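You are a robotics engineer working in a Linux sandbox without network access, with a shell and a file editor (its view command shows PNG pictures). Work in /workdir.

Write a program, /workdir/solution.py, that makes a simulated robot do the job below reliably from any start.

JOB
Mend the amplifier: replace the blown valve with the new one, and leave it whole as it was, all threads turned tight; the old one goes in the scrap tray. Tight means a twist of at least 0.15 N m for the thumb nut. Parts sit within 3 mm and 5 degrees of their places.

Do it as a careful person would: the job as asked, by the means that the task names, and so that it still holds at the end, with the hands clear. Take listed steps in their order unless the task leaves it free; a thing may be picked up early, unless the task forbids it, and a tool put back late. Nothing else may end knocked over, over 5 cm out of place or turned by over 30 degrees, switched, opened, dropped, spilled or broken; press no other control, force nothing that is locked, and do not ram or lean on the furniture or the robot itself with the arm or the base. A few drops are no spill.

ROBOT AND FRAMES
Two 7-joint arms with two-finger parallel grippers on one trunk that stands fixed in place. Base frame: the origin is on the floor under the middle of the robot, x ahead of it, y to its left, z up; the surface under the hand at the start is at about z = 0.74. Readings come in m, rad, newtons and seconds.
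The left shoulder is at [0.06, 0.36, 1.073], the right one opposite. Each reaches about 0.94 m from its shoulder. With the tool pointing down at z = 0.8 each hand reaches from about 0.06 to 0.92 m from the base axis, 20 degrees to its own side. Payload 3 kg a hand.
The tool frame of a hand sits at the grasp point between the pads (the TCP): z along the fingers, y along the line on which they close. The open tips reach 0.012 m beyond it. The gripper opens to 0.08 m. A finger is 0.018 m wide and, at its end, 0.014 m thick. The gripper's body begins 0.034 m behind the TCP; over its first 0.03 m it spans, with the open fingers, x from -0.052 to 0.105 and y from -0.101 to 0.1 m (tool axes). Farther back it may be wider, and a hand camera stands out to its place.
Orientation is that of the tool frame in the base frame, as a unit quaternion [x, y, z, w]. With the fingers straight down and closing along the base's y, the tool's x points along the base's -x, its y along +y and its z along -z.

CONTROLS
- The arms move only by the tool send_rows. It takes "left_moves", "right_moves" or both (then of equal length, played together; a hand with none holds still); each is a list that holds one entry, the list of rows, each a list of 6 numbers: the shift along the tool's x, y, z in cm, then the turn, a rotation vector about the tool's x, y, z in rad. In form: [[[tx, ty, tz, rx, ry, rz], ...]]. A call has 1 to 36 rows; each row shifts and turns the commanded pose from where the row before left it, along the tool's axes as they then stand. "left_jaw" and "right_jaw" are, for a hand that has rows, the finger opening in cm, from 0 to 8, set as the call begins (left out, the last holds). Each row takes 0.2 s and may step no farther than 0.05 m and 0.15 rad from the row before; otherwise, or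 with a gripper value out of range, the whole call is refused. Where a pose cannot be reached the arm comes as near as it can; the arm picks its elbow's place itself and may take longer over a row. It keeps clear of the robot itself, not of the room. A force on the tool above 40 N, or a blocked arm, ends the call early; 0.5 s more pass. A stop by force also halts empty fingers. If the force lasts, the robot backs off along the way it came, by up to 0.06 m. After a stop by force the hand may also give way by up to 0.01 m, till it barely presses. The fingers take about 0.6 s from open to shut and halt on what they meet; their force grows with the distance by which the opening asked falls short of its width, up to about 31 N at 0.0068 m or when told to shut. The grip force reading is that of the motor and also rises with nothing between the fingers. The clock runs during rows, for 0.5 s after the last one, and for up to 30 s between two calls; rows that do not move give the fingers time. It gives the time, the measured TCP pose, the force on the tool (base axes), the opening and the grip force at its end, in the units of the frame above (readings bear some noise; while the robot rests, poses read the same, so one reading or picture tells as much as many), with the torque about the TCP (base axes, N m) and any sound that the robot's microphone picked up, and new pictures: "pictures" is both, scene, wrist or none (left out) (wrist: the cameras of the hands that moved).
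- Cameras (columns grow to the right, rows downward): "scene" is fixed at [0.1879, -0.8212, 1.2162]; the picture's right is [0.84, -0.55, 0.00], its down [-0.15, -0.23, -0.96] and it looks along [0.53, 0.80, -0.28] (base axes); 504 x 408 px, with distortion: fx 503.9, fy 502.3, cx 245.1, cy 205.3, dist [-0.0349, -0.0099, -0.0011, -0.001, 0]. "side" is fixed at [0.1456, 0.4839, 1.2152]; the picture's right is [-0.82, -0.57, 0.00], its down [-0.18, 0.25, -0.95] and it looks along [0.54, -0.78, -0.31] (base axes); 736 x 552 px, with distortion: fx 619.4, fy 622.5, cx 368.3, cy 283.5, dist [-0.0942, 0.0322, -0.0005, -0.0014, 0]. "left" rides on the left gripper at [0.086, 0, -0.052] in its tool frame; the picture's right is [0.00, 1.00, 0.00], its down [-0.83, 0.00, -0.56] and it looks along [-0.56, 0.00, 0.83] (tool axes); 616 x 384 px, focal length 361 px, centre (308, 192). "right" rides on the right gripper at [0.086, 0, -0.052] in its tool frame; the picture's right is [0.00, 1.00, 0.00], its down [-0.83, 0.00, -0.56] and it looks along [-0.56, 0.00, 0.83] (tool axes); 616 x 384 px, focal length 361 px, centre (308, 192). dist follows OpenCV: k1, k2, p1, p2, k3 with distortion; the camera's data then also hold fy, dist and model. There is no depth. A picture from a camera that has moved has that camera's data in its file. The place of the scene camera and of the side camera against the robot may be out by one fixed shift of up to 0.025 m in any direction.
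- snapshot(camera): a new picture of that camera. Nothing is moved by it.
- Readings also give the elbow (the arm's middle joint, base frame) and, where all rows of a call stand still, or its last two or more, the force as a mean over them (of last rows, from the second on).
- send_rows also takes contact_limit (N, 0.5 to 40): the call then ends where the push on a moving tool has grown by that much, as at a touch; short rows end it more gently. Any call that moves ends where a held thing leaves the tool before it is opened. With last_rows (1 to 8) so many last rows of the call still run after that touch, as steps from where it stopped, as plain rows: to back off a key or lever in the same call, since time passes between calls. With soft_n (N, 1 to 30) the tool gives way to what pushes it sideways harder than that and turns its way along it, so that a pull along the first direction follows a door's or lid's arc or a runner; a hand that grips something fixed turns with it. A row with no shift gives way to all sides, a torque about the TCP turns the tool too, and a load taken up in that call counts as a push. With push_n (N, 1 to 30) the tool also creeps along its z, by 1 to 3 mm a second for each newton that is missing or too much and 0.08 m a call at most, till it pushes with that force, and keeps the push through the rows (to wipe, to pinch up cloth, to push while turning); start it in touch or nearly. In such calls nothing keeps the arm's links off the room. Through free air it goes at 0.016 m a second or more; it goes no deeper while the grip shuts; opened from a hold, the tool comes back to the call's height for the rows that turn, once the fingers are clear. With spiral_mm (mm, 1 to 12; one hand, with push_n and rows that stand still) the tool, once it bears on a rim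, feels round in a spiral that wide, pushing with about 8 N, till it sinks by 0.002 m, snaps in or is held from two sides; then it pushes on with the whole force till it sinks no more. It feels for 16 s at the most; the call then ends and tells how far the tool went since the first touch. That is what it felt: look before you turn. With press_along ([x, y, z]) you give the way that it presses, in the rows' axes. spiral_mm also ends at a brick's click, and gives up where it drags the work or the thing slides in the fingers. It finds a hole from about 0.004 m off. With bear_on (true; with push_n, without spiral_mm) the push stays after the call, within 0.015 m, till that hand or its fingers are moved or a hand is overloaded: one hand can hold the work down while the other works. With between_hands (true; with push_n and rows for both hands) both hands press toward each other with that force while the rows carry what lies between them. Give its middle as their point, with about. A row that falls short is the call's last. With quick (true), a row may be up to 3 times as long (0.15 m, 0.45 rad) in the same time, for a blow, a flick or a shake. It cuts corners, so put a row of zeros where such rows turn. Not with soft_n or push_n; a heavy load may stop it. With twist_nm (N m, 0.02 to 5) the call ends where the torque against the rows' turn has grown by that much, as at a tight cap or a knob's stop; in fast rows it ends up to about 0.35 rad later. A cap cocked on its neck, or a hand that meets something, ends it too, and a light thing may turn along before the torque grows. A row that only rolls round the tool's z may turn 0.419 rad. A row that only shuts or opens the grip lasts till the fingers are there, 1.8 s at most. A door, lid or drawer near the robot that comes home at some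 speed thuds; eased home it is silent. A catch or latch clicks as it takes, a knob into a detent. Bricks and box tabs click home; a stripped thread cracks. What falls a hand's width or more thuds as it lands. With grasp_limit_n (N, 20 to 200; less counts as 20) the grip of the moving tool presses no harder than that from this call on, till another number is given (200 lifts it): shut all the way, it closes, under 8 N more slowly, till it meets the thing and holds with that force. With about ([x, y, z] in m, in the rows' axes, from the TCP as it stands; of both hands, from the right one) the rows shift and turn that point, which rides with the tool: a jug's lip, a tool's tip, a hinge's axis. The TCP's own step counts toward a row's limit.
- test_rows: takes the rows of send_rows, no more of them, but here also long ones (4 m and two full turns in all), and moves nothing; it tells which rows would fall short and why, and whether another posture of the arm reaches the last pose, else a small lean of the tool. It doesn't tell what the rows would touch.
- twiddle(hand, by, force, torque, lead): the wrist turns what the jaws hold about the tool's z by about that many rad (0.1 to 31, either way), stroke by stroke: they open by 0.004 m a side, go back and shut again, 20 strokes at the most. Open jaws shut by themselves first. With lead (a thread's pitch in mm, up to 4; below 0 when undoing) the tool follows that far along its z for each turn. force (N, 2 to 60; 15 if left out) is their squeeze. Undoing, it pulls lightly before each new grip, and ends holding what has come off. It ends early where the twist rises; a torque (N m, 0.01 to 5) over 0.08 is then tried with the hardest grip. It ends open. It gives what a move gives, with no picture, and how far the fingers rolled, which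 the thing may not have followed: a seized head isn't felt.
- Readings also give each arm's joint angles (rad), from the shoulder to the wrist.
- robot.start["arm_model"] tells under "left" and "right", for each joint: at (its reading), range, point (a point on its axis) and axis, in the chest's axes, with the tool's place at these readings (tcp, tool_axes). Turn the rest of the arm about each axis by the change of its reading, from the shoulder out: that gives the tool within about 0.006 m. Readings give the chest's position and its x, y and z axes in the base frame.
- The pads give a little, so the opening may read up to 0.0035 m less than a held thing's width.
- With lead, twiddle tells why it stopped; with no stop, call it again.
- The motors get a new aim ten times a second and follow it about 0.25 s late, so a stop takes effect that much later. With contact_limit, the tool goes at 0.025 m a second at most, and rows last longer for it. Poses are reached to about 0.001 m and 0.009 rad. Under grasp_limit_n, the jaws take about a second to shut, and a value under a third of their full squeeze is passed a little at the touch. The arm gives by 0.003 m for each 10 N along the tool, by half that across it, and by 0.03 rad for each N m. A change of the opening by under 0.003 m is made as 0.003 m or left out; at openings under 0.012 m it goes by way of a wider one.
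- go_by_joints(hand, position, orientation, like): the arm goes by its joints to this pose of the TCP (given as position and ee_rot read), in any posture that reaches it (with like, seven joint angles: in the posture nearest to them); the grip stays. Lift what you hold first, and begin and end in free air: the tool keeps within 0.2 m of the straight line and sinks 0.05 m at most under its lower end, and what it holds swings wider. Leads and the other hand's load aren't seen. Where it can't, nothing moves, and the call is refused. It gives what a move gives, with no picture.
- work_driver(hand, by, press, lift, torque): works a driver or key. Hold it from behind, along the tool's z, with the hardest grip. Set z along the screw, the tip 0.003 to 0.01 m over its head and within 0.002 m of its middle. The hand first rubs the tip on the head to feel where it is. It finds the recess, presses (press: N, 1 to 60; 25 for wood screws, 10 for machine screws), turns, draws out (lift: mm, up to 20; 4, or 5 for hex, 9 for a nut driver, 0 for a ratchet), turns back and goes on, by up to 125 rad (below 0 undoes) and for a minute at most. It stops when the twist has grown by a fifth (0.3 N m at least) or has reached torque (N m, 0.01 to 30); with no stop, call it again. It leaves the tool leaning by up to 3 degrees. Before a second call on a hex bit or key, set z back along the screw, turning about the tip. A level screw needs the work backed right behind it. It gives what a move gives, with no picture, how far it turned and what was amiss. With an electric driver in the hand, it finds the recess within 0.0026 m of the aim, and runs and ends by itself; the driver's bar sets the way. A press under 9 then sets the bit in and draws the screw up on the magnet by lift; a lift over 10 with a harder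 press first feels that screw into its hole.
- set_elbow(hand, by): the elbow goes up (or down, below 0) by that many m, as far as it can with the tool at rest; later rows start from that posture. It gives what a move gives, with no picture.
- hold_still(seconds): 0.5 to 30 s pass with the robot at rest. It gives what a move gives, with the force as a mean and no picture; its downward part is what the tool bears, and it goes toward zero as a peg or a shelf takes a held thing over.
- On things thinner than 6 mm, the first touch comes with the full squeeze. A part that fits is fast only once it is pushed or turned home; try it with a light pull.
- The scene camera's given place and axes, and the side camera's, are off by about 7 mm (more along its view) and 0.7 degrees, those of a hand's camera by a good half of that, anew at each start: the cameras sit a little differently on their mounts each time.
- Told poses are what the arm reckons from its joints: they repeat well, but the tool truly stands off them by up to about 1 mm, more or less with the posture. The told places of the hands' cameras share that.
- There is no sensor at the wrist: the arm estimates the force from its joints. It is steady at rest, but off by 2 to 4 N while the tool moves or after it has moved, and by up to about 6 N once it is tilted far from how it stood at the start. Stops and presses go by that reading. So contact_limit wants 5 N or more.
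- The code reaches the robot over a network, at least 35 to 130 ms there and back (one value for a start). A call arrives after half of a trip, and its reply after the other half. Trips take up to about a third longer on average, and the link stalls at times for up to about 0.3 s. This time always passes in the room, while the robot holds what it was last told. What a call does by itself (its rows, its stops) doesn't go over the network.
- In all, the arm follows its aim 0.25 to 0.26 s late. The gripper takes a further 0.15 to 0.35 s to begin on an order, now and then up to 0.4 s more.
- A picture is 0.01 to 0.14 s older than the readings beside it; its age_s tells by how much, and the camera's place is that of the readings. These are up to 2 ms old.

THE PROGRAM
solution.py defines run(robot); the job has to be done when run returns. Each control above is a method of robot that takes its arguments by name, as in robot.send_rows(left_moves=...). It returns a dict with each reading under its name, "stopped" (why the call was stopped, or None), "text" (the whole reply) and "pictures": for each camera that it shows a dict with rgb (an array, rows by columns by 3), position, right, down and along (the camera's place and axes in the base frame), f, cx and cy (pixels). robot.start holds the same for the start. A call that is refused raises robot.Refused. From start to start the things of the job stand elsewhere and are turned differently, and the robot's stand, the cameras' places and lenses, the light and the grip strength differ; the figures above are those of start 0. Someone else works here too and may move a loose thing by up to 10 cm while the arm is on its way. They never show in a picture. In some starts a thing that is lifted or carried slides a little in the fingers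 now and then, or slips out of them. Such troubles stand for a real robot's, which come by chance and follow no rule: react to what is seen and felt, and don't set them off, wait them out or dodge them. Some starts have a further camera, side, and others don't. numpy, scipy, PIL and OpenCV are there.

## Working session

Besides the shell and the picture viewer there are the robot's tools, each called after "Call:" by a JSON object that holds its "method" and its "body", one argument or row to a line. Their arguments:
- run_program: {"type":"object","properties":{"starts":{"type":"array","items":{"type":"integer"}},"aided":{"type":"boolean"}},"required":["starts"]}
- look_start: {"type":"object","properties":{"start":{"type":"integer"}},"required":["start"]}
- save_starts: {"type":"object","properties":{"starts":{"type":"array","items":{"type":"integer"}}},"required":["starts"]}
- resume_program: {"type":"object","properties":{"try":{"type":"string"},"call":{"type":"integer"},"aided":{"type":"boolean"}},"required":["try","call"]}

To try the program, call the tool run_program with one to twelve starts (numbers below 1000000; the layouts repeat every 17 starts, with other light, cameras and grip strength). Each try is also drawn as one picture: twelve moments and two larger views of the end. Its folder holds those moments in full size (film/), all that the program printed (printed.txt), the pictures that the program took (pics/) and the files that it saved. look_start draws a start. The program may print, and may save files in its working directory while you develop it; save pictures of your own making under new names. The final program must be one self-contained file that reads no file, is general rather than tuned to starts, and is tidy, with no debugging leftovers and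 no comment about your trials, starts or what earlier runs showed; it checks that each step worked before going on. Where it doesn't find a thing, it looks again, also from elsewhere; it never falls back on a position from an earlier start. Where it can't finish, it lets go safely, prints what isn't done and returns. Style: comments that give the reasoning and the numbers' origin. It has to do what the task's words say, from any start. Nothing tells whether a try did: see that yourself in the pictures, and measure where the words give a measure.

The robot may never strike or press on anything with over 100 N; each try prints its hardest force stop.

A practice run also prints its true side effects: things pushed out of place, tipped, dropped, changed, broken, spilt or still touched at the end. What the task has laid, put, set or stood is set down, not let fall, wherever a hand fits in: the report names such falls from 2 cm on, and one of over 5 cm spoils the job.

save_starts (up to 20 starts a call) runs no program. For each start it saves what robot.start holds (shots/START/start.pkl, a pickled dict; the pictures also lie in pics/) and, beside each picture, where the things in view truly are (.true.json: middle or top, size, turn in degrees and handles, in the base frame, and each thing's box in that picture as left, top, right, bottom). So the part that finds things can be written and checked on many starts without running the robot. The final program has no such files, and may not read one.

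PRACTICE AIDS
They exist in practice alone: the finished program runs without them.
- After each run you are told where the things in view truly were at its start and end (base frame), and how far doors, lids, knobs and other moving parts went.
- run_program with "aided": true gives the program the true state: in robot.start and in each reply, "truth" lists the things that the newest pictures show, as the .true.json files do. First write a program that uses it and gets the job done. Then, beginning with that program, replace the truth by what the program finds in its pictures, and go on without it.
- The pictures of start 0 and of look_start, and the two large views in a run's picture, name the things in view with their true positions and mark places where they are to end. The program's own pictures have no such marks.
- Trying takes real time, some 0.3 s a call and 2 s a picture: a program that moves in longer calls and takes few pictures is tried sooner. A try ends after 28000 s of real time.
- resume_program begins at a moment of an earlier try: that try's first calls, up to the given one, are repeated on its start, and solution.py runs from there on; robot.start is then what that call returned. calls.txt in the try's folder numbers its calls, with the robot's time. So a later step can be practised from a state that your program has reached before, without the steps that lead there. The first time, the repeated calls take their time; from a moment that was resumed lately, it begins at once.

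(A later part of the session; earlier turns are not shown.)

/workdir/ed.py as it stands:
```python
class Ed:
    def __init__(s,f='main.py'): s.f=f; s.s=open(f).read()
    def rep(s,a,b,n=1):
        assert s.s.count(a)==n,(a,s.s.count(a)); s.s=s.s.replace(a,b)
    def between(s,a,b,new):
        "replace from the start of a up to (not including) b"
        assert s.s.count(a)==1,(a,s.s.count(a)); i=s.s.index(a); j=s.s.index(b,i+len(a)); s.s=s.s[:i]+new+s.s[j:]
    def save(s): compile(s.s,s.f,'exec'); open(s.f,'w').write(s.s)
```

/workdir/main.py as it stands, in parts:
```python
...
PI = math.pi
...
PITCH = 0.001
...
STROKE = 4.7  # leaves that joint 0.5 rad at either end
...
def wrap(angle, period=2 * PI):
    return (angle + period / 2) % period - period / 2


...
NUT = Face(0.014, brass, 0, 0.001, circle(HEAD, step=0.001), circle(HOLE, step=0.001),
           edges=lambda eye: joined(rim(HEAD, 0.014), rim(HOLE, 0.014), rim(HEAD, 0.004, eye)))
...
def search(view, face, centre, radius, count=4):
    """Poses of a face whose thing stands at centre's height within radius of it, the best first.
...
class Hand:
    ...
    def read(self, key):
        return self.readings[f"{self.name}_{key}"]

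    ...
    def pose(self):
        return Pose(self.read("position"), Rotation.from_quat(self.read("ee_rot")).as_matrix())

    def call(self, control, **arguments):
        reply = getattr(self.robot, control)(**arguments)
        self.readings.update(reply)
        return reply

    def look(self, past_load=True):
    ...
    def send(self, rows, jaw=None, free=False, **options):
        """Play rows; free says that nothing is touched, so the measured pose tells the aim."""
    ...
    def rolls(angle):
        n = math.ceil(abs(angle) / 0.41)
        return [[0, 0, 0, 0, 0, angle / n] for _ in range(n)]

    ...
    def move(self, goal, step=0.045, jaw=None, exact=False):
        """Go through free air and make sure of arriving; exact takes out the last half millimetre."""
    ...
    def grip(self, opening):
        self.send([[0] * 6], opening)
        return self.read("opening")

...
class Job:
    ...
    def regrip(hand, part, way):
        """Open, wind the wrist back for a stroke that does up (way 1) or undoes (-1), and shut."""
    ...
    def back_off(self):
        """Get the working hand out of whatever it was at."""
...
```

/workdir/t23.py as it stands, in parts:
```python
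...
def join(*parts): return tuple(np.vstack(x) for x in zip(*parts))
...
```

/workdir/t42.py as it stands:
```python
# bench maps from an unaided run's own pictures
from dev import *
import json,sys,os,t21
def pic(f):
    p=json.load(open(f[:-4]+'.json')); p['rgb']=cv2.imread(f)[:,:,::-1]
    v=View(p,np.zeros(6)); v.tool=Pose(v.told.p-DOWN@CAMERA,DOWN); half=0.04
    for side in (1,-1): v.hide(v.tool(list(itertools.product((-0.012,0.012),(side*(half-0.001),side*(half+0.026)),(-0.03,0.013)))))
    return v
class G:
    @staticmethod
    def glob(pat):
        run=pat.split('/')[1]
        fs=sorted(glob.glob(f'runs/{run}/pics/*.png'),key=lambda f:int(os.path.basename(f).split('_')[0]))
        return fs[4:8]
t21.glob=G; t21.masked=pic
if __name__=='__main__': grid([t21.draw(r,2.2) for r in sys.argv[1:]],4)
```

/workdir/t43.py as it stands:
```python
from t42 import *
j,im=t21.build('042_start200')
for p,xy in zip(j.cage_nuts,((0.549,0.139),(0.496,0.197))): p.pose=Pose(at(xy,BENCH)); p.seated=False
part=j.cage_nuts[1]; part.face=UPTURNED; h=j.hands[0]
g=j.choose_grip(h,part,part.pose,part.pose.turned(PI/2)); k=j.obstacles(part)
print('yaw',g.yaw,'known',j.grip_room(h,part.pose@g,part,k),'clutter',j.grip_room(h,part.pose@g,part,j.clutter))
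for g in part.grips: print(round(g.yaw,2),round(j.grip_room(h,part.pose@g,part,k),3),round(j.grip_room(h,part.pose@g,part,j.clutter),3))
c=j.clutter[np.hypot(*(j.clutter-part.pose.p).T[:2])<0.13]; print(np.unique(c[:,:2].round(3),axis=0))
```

```bash
cd /workdir && for s in 102 106 109; do grep -B12 -A14 "rolled: 2.007" runs/030_start$s/log.txt | grep -E "NUT|by=2|stroke" | sed -E 's/ (p|yaw|q7|q|el)=(\[[^]]*\]|[^ ]*)//g' | cut -c1-200 | head -24; echo; done; sed -n 830,842p runs/042_start201/calls.txt; grep -l "force=" main_0*.py; grep -n '"twiddle"' main_0*.py *.py | cut -c1-200 | sort -u -t: -k3 | head
```

```text
#759 t=1187 r attempt>do_up>stroke  F=[0.3, -1.2, -1.8] Tz=-0.02 o=0.0241 g=34.7 
    NUT [0.706, -0.296, 0.922] 42.0 0
#764 t=1196 r attempt>do_up>stroke  F=[0.8, 0.1, -0.4] Tz=0.13 o=0.0241 g=34.6 
    NUT [0.706, -0.296, 0.922] 41.0 0
#768 t=1209 r attempt>do_up by=2 force=15 torque=0.16 lead=1.0 F=[-1.6, -0.6, -0.4] Tz=-0.13 o=0.038 g=0.0 fingers rolled: 2.007 | strokes: 2
    NUT [0.706, -0.296, 0.922] 41.0 0
#773 t=1218 r attempt>do_up>stroke  F=[1.4, -0.6, -0.5] Tz=-0.24 o=0.0238 g=34.8 
    NUT [0.706, -0.296, 0.922] 40.0 0
#777 t=1237 r attempt>do_up by=2 force=15 torque=0.16 lead=1.0 F=[-0.5, -0.5, 0.1] Tz=-0.21 o=0.038 g=0.0 fingers rolled: 0.401 | strokes: 2 | stopped: the twist at the wrist rose to the torque asked 
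    NUT [0.706, -0.296, 0.922] 40.0 0

#752 t=1117 r attempt>do_up>stroke  F=[3.5, -2.6, -0.8] Tz=0.02 o=0.0241 g=30.1 
    NUT [0.706, -0.296, 0.922] 109.0 0
#757 t=1126 r attempt>do_up>stroke  F=[0.8, 0.0, 0.2] Tz=0.26 o=0.0239 g=30.2 
    NUT [0.706, -0.296, 0.922] 107.0 0
#761 t=1138 r attempt>do_up by=2 force=15 torque=0.16 lead=1.0 F=[1.3, 0.0, 0.1] Tz=-0.12 o=0.0382 g=0.1 fingers rolled: 2.007 | strokes: 2
    NUT [0.706, -0.296, 0.922] 107.0 0
#766 t=1147 r attempt>do_up>stroke  F=[-0.7, -0.7, 0.2] Tz=0.11 o=0.0238 g=29.6 
    NUT [0.706, -0.296, 0.922] 105.0 0
#770 t=1163 r attempt>do_up by=2 force=15 torque=0.16 lead=1.0 F=[0.5, -1.0, -0.6] Tz=0.0 o=0.0379 g=0.1 fingers rolled: 0.279 | strokes: 2 | stopped: the twist at the wrist rose to the torque asked f
    NUT [0.706, -0.296, 0.922] 105.0 0

#922 t=1380 l attempt>do_up>stroke  F=[-2.0, -0.5, 1.5] Tz=0.07 o=0.0244 g=30.7 
    NUT [0.656, -0.044, 0.922] -24.0 0
#927 t=1390 l attempt>do_up>stroke  F=[-0.1, -1.3, -1.3] Tz=-0.03 o=0.0244 g=31.1 
    NUT [0.656, -0.044, 0.922] -26.0 0
#931 t=1402 l attempt>do_up by=2 force=15 torque=0.16 lead=1.0 F=[1.3, -2.1, -0.8] Tz=0.02 o=0.038 g=0.0 fingers rolled: 2.007 | strokes: 2
    NUT [0.656, -0.044, 0.922] -26.0 0
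#936 t=1411 l attempt>do_up>stroke  F=[0.1, -1.3, 1.5] Tz=0.13 o=0.0241 g=31.1 
    NUT [0.656, -0.044, 0.922] -27.0 0
#940 t=1424 l attempt>do_up by=2 force=15 torque=0.16 lead=1.0 F=[-0.1, -1.1, -0.4] Tz=-0.2 o=0.038 g=0.1 fingers rolled: 2.007 | strokes: 2
    NUT [0.656, -0.044, 0.922] -27.0 0
#945 t=1433 l attempt>do_up>stroke  F=[0.9, -0.9, 1.0] Tz=0.36 o=0.0238 g=31.1 
    NUT [0.656, -0.044, 0.922] -29.0 0
#949 t=1450 l attempt>do_up by=2 force=15 torque=0.16 lead=1.0 F=[-0.5, -1.3, -0.4] Tz=-0.13 o=0.038 g=0.1 fingers rolled: 0.401 | strokes: 2 | stopped: the twist at the wrist rose to the torque asked
    NUT [0.656, -0.044, 0.922] -29.0 0

830 1230.3 s send_rows
831 1233.6 s send_rows
832 1234.7 s send_rows
833 1235.5 s send_rows
834 1238.5 s send_rows
835 1239.7 s send_rows
836 1242.8 s send_rows
837 1244.0 s send_rows
838 1244.0 s test_rows
839 1246.3 s send_rows
840 1262.7 s twiddle
841 1263.5 s send_rows
842 1264.3 s send_rows
main_020.py
main_022.py
main_026.py
main_030.py
main_031.py
main_032.py
main_036.py
main_041.py
main_042.py
main_030.py:1338:            reply = hand.call("twiddle", hand=hand.name, by=2, force=15, torque=0.16, lead=1000 * PITCH)
main_020.py:1069:            reply = hand.call("twiddle", hand=hand.name, by=2, force=15, torque=0.2, lead=1000 * PITCH)
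```

```bash
cd /workdir && cat > solution.py <<'E'
import sys; sys.path.insert(0,'/workdir')
import numpy as np, main
from main import *
def run(robot):
    job=Job(robot); hand=min(job.hands,key=lambda h:h.pose.p[2]); home=hand.pose
    print(hand.name,home.p,home.yaw,hand.read('joint angles')[6])
    def nut(rep):
        T=[t for t in rep.get('truth') or [] if t['name']=='thumb nut']
        t=min(T,key=lambda t:np.linalg.norm(t['centre']-hand.pose.p)); return t['centre'][2],t['yaw']
    hand.look()
    def tw(f,by=2,tq=0.16):
        hand.grip(0.037); hand.move(home)
        rep=hand.call('twiddle',hand=hand.name,by=by,force=f,torque=tq,lead=1.0); hand.aim=hand.pose
        ex=' | '.join(l for l in rep['text'].split('\n') if not l.startswith(('left','right','chest','t:','stops so')))
        print(f,tq,nut(rep),ex[:150])
    for f in (15,15,15,25,25,25,25,40,40,40,40): tw(f)
    # holding torque of the full grip: short rolls both ways, read at rest
    for k in range(3):
        hand.grip(0.037); hand.move(home); hand.grip(0)
        T=[]
        for i in range(5):
            rep=hand.send([[0,0,0,0,0,0.05]]*3+[[0]*6]*2); T.append(hand.read('torque')[2])
        print('full grip',hand.read('finger_force'),T,nut(rep))
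    for f in (25,40):
        hand.grip(0.037); hand.move(home); hand.grip(0); rep=hand.send(hand.rolls(-1.2)+[[0,0,-0.02,0,0,0]]); print('loosened',nut(rep))
        hand.grip(0.037); hand.move(home); hand.grip(0); rep=hand.send(hand.rolls(-1.2)+[[0,0,-0.02,0,0,0]]); print('loosened',nut(rep))
        hand.grip(0.037); hand.move(home); hand.grip(0); rep=hand.send(hand.rolls(-1.2)+[[0,0,-0.02,0,0,0]]); print('loosened',nut(rep))
        for _ in range(3): tw(f)
E
grep -h -o "stroke .* g=[0-9.]*" runs/03[02]_start*/log.txt | grep -o "g=[0-9]*" | sort | uniq -c
```

```text
     50 g=28
     99 g=29
     59 g=30
     83 g=31
     76 g=32
     44 g=33
    109 g=34
    159 g=35
     52 g=36
     44 g=37
    122 g=38
    101 g=39
     28 g=40
     41 g=42
     73 g=43
     21 g=44
     37 g=45
```

Call:
{"method": "resume_program", "body": {
  "try": "042_start201",
  "call": 839,
  "aided": true
}}

```text
start 201: the program ran to its end; ended at 1573 s after 116 calls; force stops 0; side effects: none; picture: runs/044_start201/film.png
truly, at the start (base frame, m): valve retainer middle [0.656, -0.095, 0.884], turned -90.0 degrees; valve cage middle [0.656, -0.095, 0.864], turned -90.0 degrees; valve middle [0.656, -0.05, 0.837], turned -90.0 degrees; valve middle [0.651, -0.294, 0.794], turned -52.0 degrees; thumb nut middle [0.656, -0.095, 0.895], turned -90.0 degrees; thumb nut middle [0.656, 0.006, 0.922], turned -90.0 degrees; thumb nut middle [0.656, -0.196, 0.922], turned -90.0 degrees; blown valve middle [0.656, -0.14, 0.837], turned -90.0 degrees; scrap top [0.507, 0.02, 0.744], turned -76.0 degrees; diffuser block middle [0.541, -0.383, 0.781], turned -96.0 degrees; diffuser block middle [0.465, -0.385, 0.757], turned -90.0 degrees; diffuser block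 middle [0.617, -0.383, 0.781], turned -91.0 degrees; red patch lead middle [0.653, 0.325, 0.743]; red plug middle [0.554, 0.306, 0.746], turned 90.0 degrees; diffuser block middle [0.538, -0.46, 0.769], turned -87.0 degrees
truly, at the end (base frame, m): valve retainer middle [0.655, -0.095, 0.884], turned -90.0 degrees; valve cage middle [0.655, -0.095, 0.864], turned -90.0 degrees; valve middle [0.655, -0.05, 0.837], turned -90.0 degrees; valve middle [0.655, -0.14, 0.837], turned -90.0 degrees; thumb nut middle [0.655, -0.095, 0.895], turned 38.0 degrees; thumb nut middle [0.449, 0.261, 0.747], turned 81.0 degrees; thumb nut middle [0.655, -0.196, 0.922], turned -51.0 degrees; blown valve middle [0.502, 0.02, 0.76], turned 136.0 degrees; scrap top [0.507, 0.022, 0.744], turned -76.0 degrees; valve amplifier middle [0.692, -0.095, 0.832], turned -90.0 degrees; valve holder middle [0.651, -0.294, 0.751], turned -52.0 degrees; diffuser block middle [0.693, -0.38, 0.793], turned -95.0 degrees; diffuser block middle [0.617, -0.383, 0.781], turned -91.0 degrees; diffuser block middle [0.769, -0.38, 0.793], turned -92.0 degrees; diffuser block middle [0.541, -0.383, 0.781], turned -96.0 degrees; scrap tray middle [0.507, 0.022, 0.757], turned -76.0 degrees
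right [ 0.6552 -0.1954  0.9289] 1.048954771893692 -0.803
15 0.16 (0.922, -69.0) fingers rolled: 0.017 | strokes: 2 | stopped: the twist at the wrist rose to the torque asked for
15 0.16 (0.922, -69.0) fingers rolled: 0.035 | strokes: 2 | stopped: the twist at the wrist rose to the torque asked for
15 0.16 (0.922, -69.0) fingers rolled: 0.035 | strokes: 2 | stopped: the twist at the wrist rose to the torque asked for
25 0.16 (0.922, -69.0) fingers rolled: 0.017 | strokes: 2 | stopped: the twist at the wrist rose to the torque asked for
25 0.16 (0.922, -69.0) fingers rolled: 0.384 | strokes: 2 | stopped: the twist at the wrist rose to the torque asked for
25 0.16 (0.922, -69.0) fingers rolled: 0.0 | strokes: 2 | stopped: the twist at the wrist rose to the torque asked for
25 0.16 (0.922, -70.0) fingers rolled: 2.007 | strokes: 3
40 0.16 (0.922, -70.0) fingers rolled: 0.0 | strokes: 2 | stopped: the twist at the wrist rose to the torque asked for
40 0.16 (0.922, -71.0) fingers rolled: 0.367 | strokes: 2 | stopped: the twist at the wrist rose to the torque asked for
40 0.16 (0.922, -71.0) fingers rolled: 0.0 | strokes: 2 | stopped: the twist at the wrist rose to the torque asked for
40 0.16 (0.922, -71.0) fingers rolled: 0.0 | strokes: 2 | stopped: the twist at the wrist rose to the torque asked for
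full grip 28.8 [0.33, -0.01, 0.03, 0.21, 0.15] (0.922, -72.0)
full grip 29.1 [0.1, 0.08, 0.19, 0.2, 0.27] (0.922, -73.0)
full grip 29.4 [0.13, 0.02, 0.11, 0.26, 0.26] (0.922, -74.0)
loosened (0.922, -73.0)
loosened (0.922, -72.0)
loosened (0.922, -71.0)
25 0.16 (0.922, -71.0) fingers rolled: 0.489 | strokes: 2 | stopped: the twist at the wrist rose to the torque asked for
25 0.16 (0.922, -72.0) fingers rolled: 1.03 | strokes: 4 | stopped: the twist at the wrist rose to the torque asked for
25 0.16 (0.922, -72.0) fingers rolled: 2.007 | strokes: 2
loosened (0.922, -72.0)
loosened (0.922, -8.0)
loosened (0.922, 61.0)
40 0.16 (0.922, -51.0) fingers rolled: 1.396 | strokes: 3 | stopped: the twist at the wrist rose to the torque asked for
40 0.16 (0.922, -52.0) fingers rolled: 0.035 | strokes: 2 | stopped: the twist at the wrist rose to the torque asked for
40 0.16 (0.922, -51.0) fingers rolled: 0.017 | strokes: 2 | stopped: the twist at the wrist rose to the torque asked for
```

```bash
cd /workdir && cp main.py solution.py && cat > t44.py <<'E'
import glob,re,numpy as np
free=[];seat=[];counts=[]
for f in sorted(glob.glob('runs/03[02]_start*/log.txt')):
    L=open(f).read().split('\n'); seq=[]; 
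    for i,l in enumerate(L):
        if l.startswith('    STEP'):
            seq=[]
        if l.startswith('    NUT') and L[i-1].startswith('#'):
            p=L[i-1]; m=re.search(r'NUT \[.*, (.*)\] (\S+) ',l); z,yaw=float(m[1]),float(m[2])
            if 'by=2' in p:
                if seq and seq[-1]!='tw':
                    d=[abs((b[0]-a[0]+180)%360-180) for a,b in zip(seq,seq[1:]) if a!='tw' and b!='tw']
                    if 'tw' not in seq:
                        n=0
                        for x in d[::-1]:
                            if x<6:n+=1
                            else:break
                        counts.append((f[5:17],n,[int(x) for x in d[-4:]],int((yaw-seq[-1][0]+180)%360-180),seq[-1][2]))
                seq.append('tw')
            else:
                Tz=float(re.search(r'Tz=(\S+)',p)[1]); g=float(re.search(r' g=(\S+)',p)[1])
                prev=[s for s in seq if s!='tw']
                if prev:
                    d=abs((yaw-prev[-1][0]+180)%360-180)
                    (seat if d<6 else free if abs(d-90)<12 else []).append((g,Tz))
                seq.append((yaw,Tz,g))
for c in counts: print(c)
free,seat=np.array(free),np.array(seat)
print('free',len(free),free[:,1].mean(),free[:,1].std())
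for lo,hi in((0,32),(32,37),(37,50)):
    s=seat[(seat[:,0]>=lo)&(seat[:,0]<hi)]; print(lo,hi,len(s),s[:,1].mean().round(3),(s[:,1].std()/len(s)**.5).round(3))
E
python t44.py
```

```text
('030_start100', 1, [90, 91, 30, 1], 0, 43.1)
('030_start100', 1, [90, 91, 37, 1], 0, 43.1)
('030_start100', 1, [90, 90, 33, 1], 0, 42.7)
('030_start101', 1, [90, 91, 22, 1], 0, 28.9)
('030_start101', 2, [91, 126, 1, 1], 0, 28.9)
('030_start101', 2, [91, 128, 2, 0], -1, 28.6)
('030_start102', 1, [90, 90, 16, 1], 0, 35.4)
('030_start102', 1, [90, 90, 24, 1], 0, 34.6)
('030_start102', 1, [90, 91, 32, 0], -1, 34.7)
('030_start103', 1, [91, 91, 22, 1], 0, 37.5)
('030_start103', 2, [91, 126, 1, 1], 0, 37.9)
('030_start103', 1, [90, 90, 23, 1], 0, 37.8)
('030_start104', 1, [90, 89, 18, 2], 0, 34.7)
('030_start104', 2, [90, 126, 2, 2], 0, 34.2)
('030_start104', 2, [91, 129, 0, 1], 0, 34.6)
('030_start105', 1, [89, 91, 23, 1], 0, 43.2)
('030_start105', 1, [91, 90, 25, 0], -1, 42.8)
('030_start105', 2, [94, 120, 1, 1], 0, 42.7)
('030_start106', 1, [90, 91, 18, 1], 0, 30.4)
('030_start106', 1, [90, 90, 24, 2], 0, 30.2)
('030_start106', 2, [90, 130, 2, 1], 0, 30.0)
('030_start107', 1, [90, 91, 25, 1], 0, 34.8)
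('030_start107', 1, [90, 91, 34, 1], 0, 34.6)
('030_start107', 1, [90, 90, 28, 1], 0, 34.4)
('030_start108', 1, [90, 90, 28, 0], -1, 40.0)
('030_start108', 2, [89, 128, 1, 1], 0, 39.7)
('030_start108', 2, [90, 125, 1, 1], 0, 39.9)
('030_start109', 1, [90, 90, 21, 0], 0, 30.7)
('030_start109', 2, [89, 135, 2, 2], 0, 31.4)
('030_start109', 1, [89, 91, 17, 2], 0, 31.1)
('030_start110', 1, [90, 91, 24, 0], 0, 31.9)
('030_start110', 1, [91, 90, 30, 1], 0, 31.5)
('030_start110', 2, [90, 129, 1, 1], 0, 32.4)
('030_start111', 1, [90, 90, 25, 1], 0, 38.9)
('030_start111', 2, [91, 117, 1, 1], 0, 38.8)
('030_start111', 2, [90, 119, 3, 1], 0, 39.3)
('032_start1/l', 1, [90, 90, 26, 1], 0, 35.1)
('032_start1/l', 2, [91, 121, 2, 1], 0, 35.3)
('032_start1/l', 1, [90, 91, 26, 1], 0, 34.9)
('032_start10/', 1, [90, 91, 46, 1], 0, 45.2)
('032_start10/', 2, [90, 123, 1, 1], 0, 45.4)
('032_start10/', 2, [92, 120, 1, 1], 0, 45.2)
('032_start13/', 1, [90, 90, 23, 0], -1, 35.5)
('032_start13/', 2, [90, 132, 2, 1], 0, 36.0)
('032_start13/', 2, [90, 132, 1, 0], 0, 35.8)
('032_start16/', 1, [90, 90, 21, 3], 0, 32.6)
('032_start6/l', 1, [90, 91, 26, 1], 0, 39.1)
('032_start6/l', 2, [90, 121, 1, 2], 0, 39.0)
('032_start6/l', 2, [90, 126, 1, 1], 0, 39.3)
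('032_start7/l', 1, [90, 89, 20, 1], 0, 28.5)
('032_start7/l', 1, [90, 91, 31, 2], 0, 28.4)
('032_start7/l', 2, [90, 134, 0, 1], 0, 29.4)
('032_start8/l', 1, [90, 91, 26, 0], -1, 32.9)
('032_start8/l', 2, [90, 133, 1, 2], -1, 32.5)
('032_start8/l', 2, [90, 128, 0, 2], 0, 33.1)
free 362 -0.03679558011049724 0.11419043502009192
0 32 23 0.11 0.03
32 37 30 0.158 0.029
37 50 32 0.15 0.027
```

```bash
cd /workdir && cat > t45.py <<'E'
import glob,re,numpy as np
rows=[]
tz=lambda l:float(re.search(r'Tz=(\S+)',l)[1])
for f in sorted(glob.glob('runs/03[02]_start*/log.txt')):
    L=open(f).read().split('\n'); prev=None
    for i,l in enumerate(L):
        if l.startswith('    STEP'): prev=None
        if l.startswith('    NUT') and 'stroke' in L[i-1] and L[i+1].startswith('#') and 'grip' in L[i+1]:
            yaw=float(re.search(r'\] (\S+) ',l)[1]); g=float(re.search(r' g=(\S+)',L[i-1])[1])
            if prev is not None: rows.append((abs((yaw-prev+180)%360-180),g,tz(L[i-1])-tz(L[i+1]),float(re.search(r'q7=(\S+)',L[i-1])[1])))
            prev=yaw
r=np.array(rows); fr=r[abs(r[:,0]-90)<12]; print('free',len(fr),fr[:,2].mean().round(3),fr[:,2].std().round(3))
for lo,hi in((0,30),(30,32),(32,37),(37,41),(41,50)):
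    s=r[(r[:,0]<6)&(r[:,1]>=lo)&(r[:,1]<hi)]; print(lo,hi,len(s),s[:,2].mean().round(3),s[:,2].std().round(3),np.sort(s[:,2]).round(2))
E
python t45.py
```

```text
free 307 -0.005 0.055
0 30 74 0.021 0.064 [-0.04 -0.02 -0.02 -0.01 -0.01 -0.01 -0.01 -0.01 -0.01 -0.01 -0.01 -0.01
 -0.01 -0.01 -0.01 -0.01 -0.01 -0.01  0.    0.    0.    0.    0.    0.
  0.    0.    0.    0.    0.    0.    0.    0.    0.    0.    0.    0.
  0.    0.    0.    0.    0.    0.    0.    0.    0.    0.    0.    0.
  0.01  0.01  0.01  0.01  0.01  0.01  0.01  0.01  0.01  0.01  0.01  0.01
  0.01  0.02  0.02  0.02  0.05  0.05  0.08  0.1   0.13  0.16  0.24  0.25
  0.26  0.27]
30 32 11 0.186 0.075 [0.1  0.1  0.11 0.14 0.17 0.17 0.18 0.21 0.24 0.28 0.35]
32 37 30 0.167 0.098 [-0.13  0.01  0.03  0.04  0.05  0.05  0.12  0.14  0.16  0.16  0.16  0.17
  0.17  0.17  0.17  0.17  0.18  0.19  0.2   0.2   0.21  0.22  0.23  0.24
  0.25  0.25  0.27  0.28  0.31  0.35]
37 41 20 0.209 0.164 [-0.07 -0.05 -0.02  0.01  0.04  0.09  0.11  0.18  0.2   0.24  0.26  0.27
  0.28  0.29  0.31  0.35  0.38  0.39  0.4   0.53]
41 50 12 0.073 0.112 [-0.08 -0.04 -0.01  0.    0.    0.01  0.09  0.12  0.13  0.15  0.17  0.34]
```

```bash
cd /workdir && cat > solution.py <<'E'
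import sys; sys.path.insert(0,'/workdir')
import numpy as np, main
from main import *
def run(robot):
    job=Job(robot); hand=min(job.hands,key=lambda h:h.pose.p[2]); home=hand.pose
    def nut(rep):
        T=[t for t in rep.get('truth') or [] if t['name']=='thumb nut']
        t=min(T,key=lambda t:np.linalg.norm(t['centre']-hand.pose.p)); return t['yaw']
    hand.look()
    def tw(f,by=2,tq=0.16):
        hand.grip(0.037); hand.move(home)
        rep=hand.call('twiddle',hand=hand.name,by=by,force=f,torque=tq,lead=1.0); hand.aim=hand.pose
        ex=' | '.join(l for l in rep['text'].split('\n') if not l.startswith(('left','right','chest','t:','stops so')))
        return f"{nut(rep):.0f}:{ex.split('|')[0].split(':')[1].strip()}{'T' if rep['stopped'] else '-'}"
    def held(a):
        hand.grip(0.037); hand.move(home); hand.grip(0)
        hand.send(hand.rolls(a)); t=hand.read('torque')[2]
        rep=hand.send([[0]*6],0.037); return f"{t-hand.read('torque')[2]:.2f}({nut(rep):.0f})"
    print('held',[held(a) for a in np.arange(0.03,0.5,0.03)])
    for f in (15,30,45): print(f,[tw(f) for _ in range(8)])
    def stroke(a):
        hand.grip(0.037); hand.move(home); hand.grip(0); return nut(hand.send(hand.rolls(a)))
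    for f in (15,30,45,45):
        y0=stroke(1.2); ys=[y0]
        while abs(wrap(ys[-1]-y0,360))<100 and len(ys)<16: ys.append(stroke(-1.2))
        print('loosened',ys)
        print(' twiddle',f,[tw(f) for _ in range(3)],'then strokes',[stroke(1.2) for _ in range(3)])
E
```

```text
(no output)
```

Call:
{"method": "resume_program", "body": {
  "try": "042_start201",
  "call": 839,
  "aided": true
}}

```text
start 201: the program ran to its end; ended at 1983 s after 350 calls; force stops 0; side effects: wj amp nut is still touched; picture: runs/045_start201/film.png
truly, at the start (base frame, m): valve retainer middle [0.656, -0.095, 0.884], turned -90.0 degrees; valve cage middle [0.656, -0.095, 0.864], turned -90.0 degrees; valve middle [0.656, -0.05, 0.837], turned -90.0 degrees; valve middle [0.651, -0.294, 0.794], turned -52.0 degrees; thumb nut middle [0.656, -0.095, 0.895], turned -90.0 degrees; thumb nut middle [0.656, 0.006, 0.922], turned -90.0 degrees; thumb nut middle [0.656, -0.196, 0.922], turned -90.0 degrees; blown valve middle [0.656, -0.14, 0.837], turned -90.0 degrees; scrap top [0.507, 0.02, 0.744], turned -76.0 degrees; diffuser block middle [0.541, -0.383, 0.781], turned -96.0 degrees; diffuser block middle [0.465, -0.385, 0.757], turned -90.0 degrees; diffuser block middle [0.617, -0.383, 0.781], turned -91.0 degrees; red patch lead middle [0.653, 0.325, 0.743]; red plug middle [0.554, 0.306, 0.746], turned 90.0 degrees; diffuser block middle [0.538, -0.46, 0.769], turned -87.0 degrees
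truly, at the end (base frame, m): valve retainer middle [0.655, -0.095, 0.884], turned -91.0 degrees; valve cage middle [0.654, -0.095, 0.864], turned -91.0 degrees; valve middle [0.655, -0.05, 0.837], turned -91.0 degrees; valve middle [0.654, -0.14, 0.837], turned -90.0 degrees; thumb nut middle [0.655, -0.095, 0.895], turned 38.0 degrees; thumb nut middle [0.449, 0.261, 0.747], turned 81.0 degrees; thumb nut middle [0.654, -0.196, 0.922], turned -70.0 degrees; blown valve middle [0.502, 0.02, 0.76], turned 136.0 degrees; scrap top [0.507, 0.022, 0.744], turned -76.0 degrees; valve amplifier middle [0.692, -0.095, 0.832], turned -91.0 degrees; valve holder middle [0.651, -0.294, 0.751], turned -52.0 degrees; diffuser block middle [0.693, -0.38, 0.793], turned -95.0 degrees; diffuser block middle [0.617, -0.383, 0.781], turned -91.0 degrees; diffuser block middle [0.769, -0.38, 0.793], turned -92.0 degrees; diffuser block middle [0.541, -0.383, 0.781], turned -96.0 degrees; diffuser block middle [0.465, -0.385, 0.757], turned -90.0 degrees
held ['0.27(-69)', '0.25(-69)', '0.25(-69)', '0.16(-70)', '0.21(-70)', '0.23(-70)', '0.12(-70)', '0.10(-70)', '0.03(-70)', '-0.10(-70)', '0.05(-70)', '0.07(-70)', '0.01(-71)', '0.11(-71)', '0.25(-71)', '0.20(-71)']
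15 ['-71:2.007-', '-72:2.007-', '-72:2.007-', '-72:2.007-', '-73:2.007-', '-73:0.0T', '-73:0.017T', '-73:0.0T']
30 ['-73:0.0T', '-73:0.017T', '-73:0.017T', '-73:0.0T', '-73:0.017T', '-74:0.017T', '-74:0.017T', '-74:0.017T']
45 ['-74:0.0T', '-74:0.0T', '-74:0.0T', '-74:0.017T', '-74:0.0T', '-74:0.0T', '-74:0.0T', '-74:0.0T']
loosened [-75.0, -73.0, -72.0, -72.0, -72.0, -71.0, -71.0, -6.0, 63.0]
 twiddle 15 ['-46:2.007-', '-57:0.192T', '-57:0.017T'] then strokes [-67.0, -67.0, -67.0]
loosened [-68.0, -7.0, 61.0]
 twiddle 30 ['-51:1.396T', '-54:0.035T', '-50:0.035T'] then strokes [-67.0, -68.0, -68.0]
loosened [-68.0, -7.0, 62.0]
 twiddle 45 ['-49:1.414T', '-53:0.035T', '-50:0.035T'] then strokes [-68.0, -68.0, -69.0]
loosened [-69.0, -7.0, 60.0]
 twiddle 45 ['-52:1.414T', '-57:0.209T', '-57:0.035T'] then strokes [-68.0, -70.0, -70.0]
```

```bash
cd /workdir && cp main.py solution.py && python - <<'E'
import glob,re,collections
C=collections.Counter(); carries=collections.Counter()
for f in sorted(glob.glob('runs/0*_start*/log.txt')):
    L=open(f).read().split('\n'); drop=False
    for i,l in enumerate(L):
        if l.startswith('    DROP'): drop=i
        if l.startswith('    HOLD'): carries[re.match(r'    HOLD (.*?) at',l)[1].replace('left ','').replace('right ','')]+=1
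        if 'TROUBLE' in l and 'slipped' in l and not (drop and i-drop<4):
            print(f[5:-8],l.strip(),'|',re.sub(r' (yaw|q7|q|el|F|Tz|g)=(\[[^]]*\]|[^ ]*)','',L[i-1])[:170])
print(carries)
E
```

```text
015_start10 TROUBLE the right cage nut slipped out of the fingers | #160 t=205 l undo_nut>move  p=[0.6558, -0.0954, 0.9608] o=0.0 stopped in row 3 (left hand): the held thing left the tool; the commanded pose is now the measured one
016_start0 TROUBLE the right cage nut slipped out of the fingers | #114 t=141 r undo_nut>carry>set_down>travel>move  p=[0.5873, -0.0668, 0.974] o=0.0 heard: thud | stopped in row 7 (right hand): the held thing left the tool; the commande
016_start10 TROUBLE the retainer slipped out of the fingers | #498 t=645 l put_back>carry>lay_on_seat>bring_over_seat>travel>move  p=[0.4091, 0.3368, 0.8826] o=0.0 stopped in row 4 (left hand): the held thing left the tool; the comm
019_start10 TROUBLE the right cage nut slipped out of the fingers |     SLID right cage nut #163 undo_nut>carry>set_down>travel>move z=0.974 d=[-44.6, -48.0, 219.7] tilt -0->-1 o=0.0
019_start2 TROUBLE the retainer's nut slipped out of the fingers |     SLID retainer's nut #326 undo_nut>carry>set_down>travel>move z=0.974 d=[1.8, 0.4, 65.7] tilt -0->-0 o=0.0
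020_start0 TROUBLE the right cage nut slipped out of the fingers |     SLID right cage nut #625 rry>screw_on>bring_over_seat>travel>move z=0.855 d=[-0.9, -1.4, 100.2] tilt -0->-0 o=0.0
021_start1 TROUBLE the cage slipped out of the fingers |     SLID cage #266 t>put_aside>take>take_off_seat>lift>move z=0.987 d=[-0.3, 0.2, 57.5] tilt -0->-0 o=0.0
022_start1 TROUBLE the retainer slipped out of the fingers |     SLID retainer #378 mpt>put_aside>set_down>carry>travel>move z=0.925 d=[0.6, 0.2, 7.1] tilt -0->-0 o=0.0
022_start1 TROUBLE the right cage nut slipped out of the fingers |     SLID right cage nut #700 thread>bring_over_seat>carry>travel>move z=0.974 d=[-235.6, 16.3, 72.2] tilt -0->-0 o=0.0
022_start4 TROUBLE the retainer slipped out of the fingers |     SLID retainer #329 t>put_aside>take>take_off_seat>lift>move z=0.918 d=[-0.2, 1.1, 25.0] tilt -0->-0 o=0.0262
026_start1 TROUBLE the cage slipped out of the fingers |     SLID cage #300 t>put_aside>take>take_off_seat>lift>move z=0.985 d=[0.3, 0.1, 55.7] tilt -0->-0 o=0.0
026_start10 TROUBLE the right cage nut slipped out of the fingers | #806 t=1266 r attempt>do_up>start_thread>bring_over_seat>carry>travel>move  p=[0.5075, 0.1639, 0.9734] o=0.0 heard: thud | stopped in row 6 (right hand): the held thing l
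026_start13 TROUBLE the retainer's nut slipped out of the fingers |     SLID retainer's nut #604 attempt>back_off z=0.946 d=[0.1, -0.6, 38.5] tilt -0->-0 o=0.0
026_start9 TROUBLE the cage slipped out of the fingers |     SLID cage #239 pt>put_aside>set_down>carry>travel>lower z=1.063 d=[15.9, -8.8, 182.3] tilt -0->1 o=0.0
026_start9 TROUBLE the retainer's nut slipped out of the fingers |     SLID retainer's nut #383 pt>put_aside>set_down>carry>travel>lower z=0.945 d=[23.7, 25.5, 187.7] tilt -0->171 o=0.0
030_start101 TROUBLE the retainer's nut slipped out of the fingers |     SLID retainer's nut #539 attempt>back_off z=0.945 d=[1.2, 0.1, 36.9] tilt -0->-0 o=0.0
030_start102 TROUBLE the retainer slipped out of the fingers |     SLID retainer #481 k>bring_over_seat>carry>travel>rise>move z=0.970 d=[0.7, 1.1, 209.1] tilt -0->-0 o=0.0
030_start107 TROUBLE the cage slipped out of the fingers |     SLID cage #297 t>put_aside>take>take_off_seat>lift>move z=0.993 d=[-0.2, 0.0, 62.9] tilt -0->-0 o=0.0
030_start108 TROUBLE the left cage nut slipped out of the fingers |     SLID left cage nut #854 d>bring_over_seat>carry>travel>rise>move z=0.900 d=[-54.8, -9.3, 146.8] tilt 1->180 o=0.0
030_start111 TROUBLE the left cage nut slipped out of the fingers |     SLID left cage nut #218 pt>put_aside>set_down>carry>travel>lower z=0.811 d=[0.6, 1.0, 58.3] tilt -0->-0 o=0.0
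030_start111 TROUBLE the retainer's nut slipped out of the fingers |     SLID retainer's nut #396 attempt>put_aside>set_down>lower z=0.769 d=[3.9, 0.2, 2.9] tilt -0->-0 o=0.0
030_start111 TROUBLE the retainer slipped out of the fingers |     SLID retainer #657 k>bring_over_seat>carry>travel>rise>move z=0.877 d=[-0.3, -2.5, 124.4] tilt -0->-0 o=0.0
031_start1 TROUBLE the retainer slipped out of the fingers | #485 t=721 l attempt>put_aside>take>take_off_seat>lift  p=[0.6562, 0.0052, 0.9036] o=0.0235 stopped in row 7 (left hand): the held thing left the tool; the commanded pose
031_start10 TROUBLE the retainer's nut slipped out of the fingers |     SLID retainer's nut #843 d>bring_over_seat>carry>travel>rise>move z=0.935 d=[-30.4, -49.8, 180.6] tilt -0->-0 o=0.0
031_start4 TROUBLE the left cage nut slipped out of the fingers | #272 t=436 r attempt>put_aside>take>unscrew>lift  p=[0.7064, -0.0928, 0.9511] o=0.0 stopped in row 7 (right hand): the held thing left the tool; the commanded pose is now
032_start1 TROUBLE the retainer's nut slipped out of the fingers |     SLID retainer's nut #450 ut_aside>set_down>carry>travel>rise>move z=0.974 d=[0.7, -0.3, 66.0] tilt -0->-0 o=0.0
032_start10 TROUBLE the retainer's nut slipped out of the fingers |     SLID retainer's nut #794 n_stud>bring_over_seat>carry>travel>move z=0.974 d=[35.7, 29.2, 219.9] tilt -0->-0 o=0.0
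032_start16 TROUBLE the retainer's nut slipped out of the fingers |     SLID retainer's nut #324 pt>put_aside>set_down>carry>travel>lower z=0.810 d=[0.5, -0.9, 55.9] tilt -0->-0 o=0.0
032_start16 TROUBLE the retainer's nut slipped out of the fingers |     SLID retainer's nut #702 d>bring_over_seat>carry>travel>rise>move z=0.865 d=[3.8, 31.9, 111.7] tilt 2->180 o=0.0
032_start3 TROUBLE the retainer's nut slipped out of the fingers |     SLID retainer's nut #476 pt>put_aside>set_down>carry>travel>lower z=0.898 d=[-0.5, 0.6, 143.1] tilt 1->-0 o=0.0
032_start4 TROUBLE the retainer's nut slipped out of the fingers | #310 t=493 r attempt>put_aside>take>unscrew>lift  p=[0.7064, -0.1941, 0.925] o=0.0 stopped in row 8 (right hand): the held thing left the tool; the commanded pose is now 
Counter({'cage nut': 245, "retainer's nut": 133, 'retainer': 124, 'cage': 114, 'blown valve': 54, 'new valve': 47})
```

```bash
cd /workdir && cat > e17.py <<'E'
from ed import Ed
e=Ed()
e.rep("return 2 * (sure[0] + min(sure)) + 0.5 * min(unsure) - 0.001 * strain - 0.01 * (strain > 2.6)",
      "return 2 * (sure[0] + min(sure)) + 0.5 * (unsure[0] + min(unsure)) - 0.001 * strain - 0.01 * (strain > 2.6)")
e.rep("""        unknown = cv2.morphologyEx(unknown, cv2.MORPH_OPEN, np.ones((5, 5)))[::3, ::3] > 0
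""","""        # Blurred, a mere line such as the joint between two benches is up to 3 cm wide.
        unknown = cv2.morphologyEx(unknown, cv2.MORPH_OPEN, np.ones((7, 7)))[::3, ::3] > 0
""")
e.rep("""            # The rest of the thread and one stroke more: on the seated nut the pads slide at about
            # 0.23 N m, so that stroke leaves it tight and cannot strip it.
            for _ in range(1 + math.ceil(part.risen / PITCH * 2 * PI / STROKE)):
""","""            for _ in range(1 + math.ceil(part.risen / PITCH * 2 * PI / STROKE)):  # the thread, and a stroke more
""")
e.rep("by=2, force=15, torque=0.16","by=2, force=30, torque=0.16")
e.rep("""            self.doubts.append(f"tighten the {part.name} (it was not felt to get tight)")
""","""            self.doubts.append(f"tighten the {part.name} (it was not felt to get tight)")
        # The wrist feels a twist only to about 0.1 N m. In the hardest grip the pads slide over the
        # knurls at 0.25 N m or more, so a last stroke leaves the seated nut tight and cannot strip it.
        self.regrip(hand, part, 1)
        self.stroke(hand, part, 1)
""")
e.rep("""                if mishap:
                    hand = self.back_off()
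""","""                if mishap:
                    print(f"Trying again: {mishap}.")
                    hand = self.back_off()
""")
e.save()
E
python e17.py && awk 'length>120' main.py; python t43.py | head -1; python t42.py 042_start{200,201,202,203,204,205,206,207,208,209,210,211}
```

```text
yaw -1.8325957145940461 known 0.0286279375950456 clutter 1.0
042_start200  ['left', 'right'] 1.3 [0.4, 0.16, 0.38, 0.19, 0.29] [-0.018, -0.005, 0.017, 0.036, 0.024]
042_start201  ['left', 'right'] 4.3 [0.41, 0.18, 0.17, 0.18, 0.15] [-0.018, -0.013, 0.025, 0.035, 0.026]
042_start202  ['left', 'right'] 6.6 [0.39, 0.54, 0.17, 0.19, 0.29] [-0.017, -0.035, 0.019, 0.035, 0.024]
042_start203  ['right'] 8.4 [0.39, 0.51, 0.16, 0.18, 0.16] [-0.017, -0.046, 0.025, 0.037, 0.026]
042_start204  ['right'] 8.0 [0.55, 0.38, 0.4, 0.37, 0.25] [-0.059, -0.027, 0.013, 0.018, 0.011]
042_start205  ['left', 'right'] 7.8 [0.52, 0.24, 0.39, 0.19, 0.29] [-0.027, -0.021, 0.016, 0.036, 0.024]
042_start206  ['left', 'right'] 0.8 [0.46, 0.21, 0.38, 0.19, 0.29] [-0.021, -0.019, 0.017, 0.036, 0.025]
042_start207  ['right'] 1.8 [0.41, 0.14, 0.27, 0.18, 0.2] [-0.019, -0.011, 0.013, 0.022, 0.01]
042_start208  ['right'] 4.8 [0.47, 0.24, 0.39, 0.25, 0.17] [-0.023, -0.033, 0.015, 0.02, 0.018]
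042_start209  ['left', 'right'] 4.8 [0.42, 0.14, 0.16, 0.19, 0.29] [-0.018, -0.016, 0.026, 0.036, 0.026]
042_start210  ['left', 'right'] 9.0 [0.43, 0.35, 0.38, 0.19, 0.29] [-0.019, -0.028, 0.017, 0.036, 0.026]
042_start211  ['left', 'right'] 4.4 [0.47, 0.14, 0.17, 0.19, 0.31] [-0.045, -0.003, 0.021, 0.036, 0.023]
```

View /workdir/v/o.png

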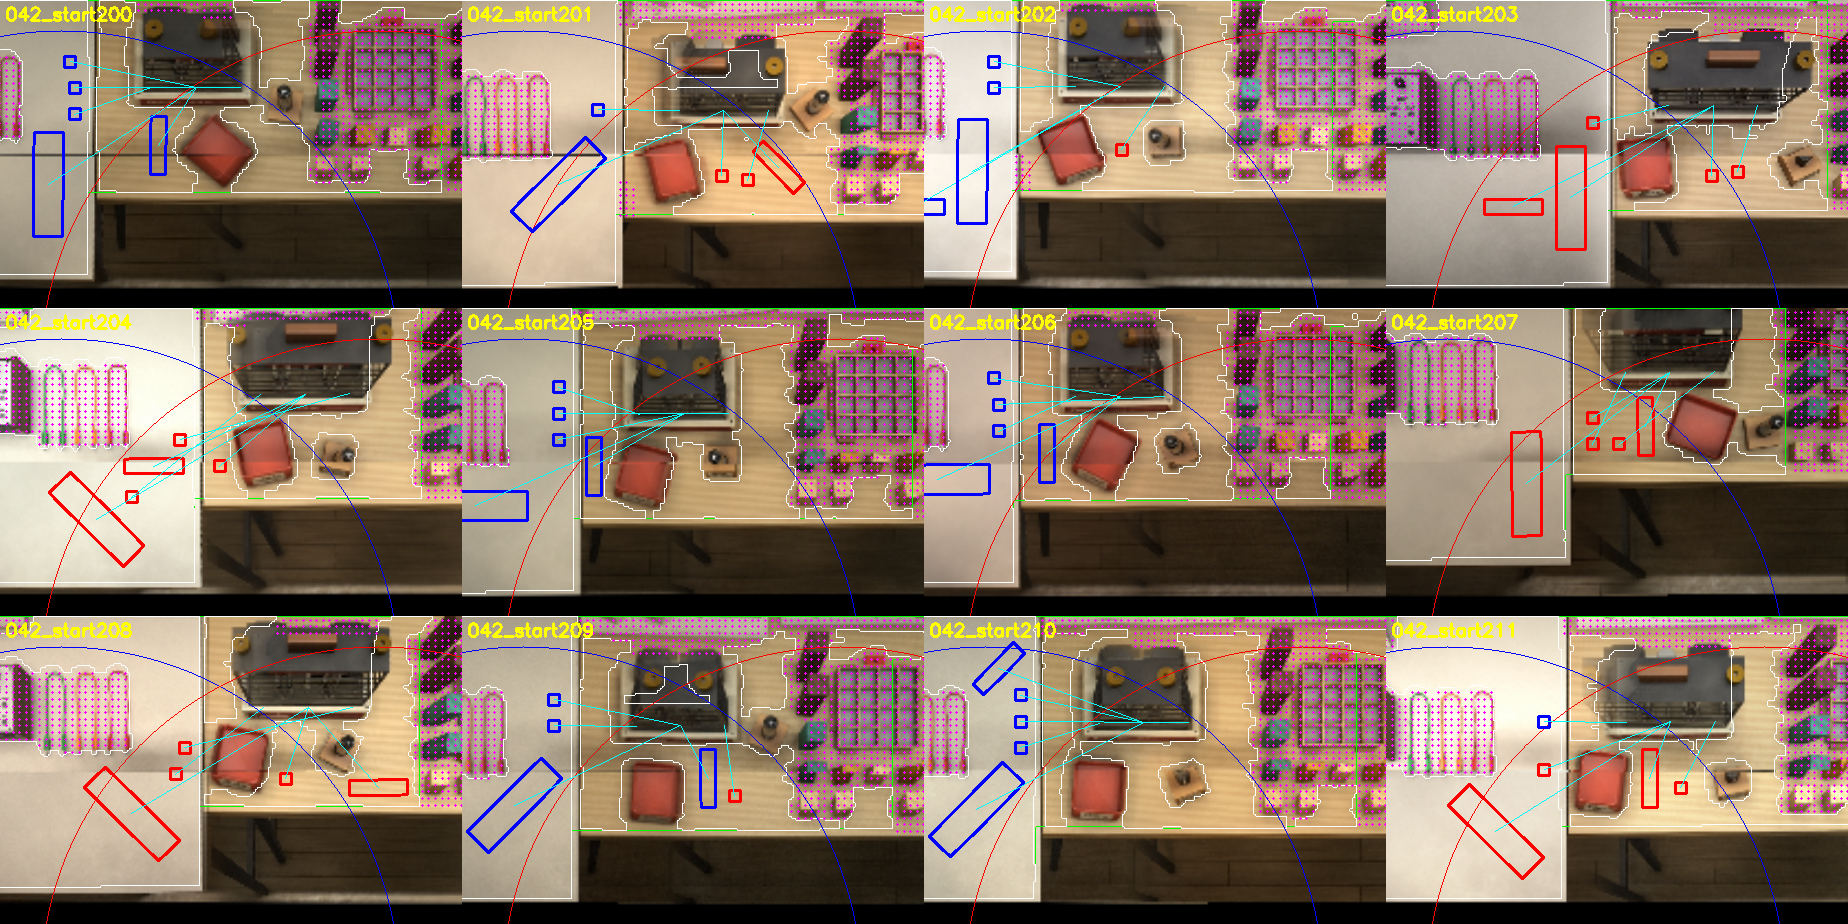

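```bash
cd /workdir && cp main.py solution.py && cp main.py main_046.py && python -c "import solution; print('ok')"
```

```text
ok
```

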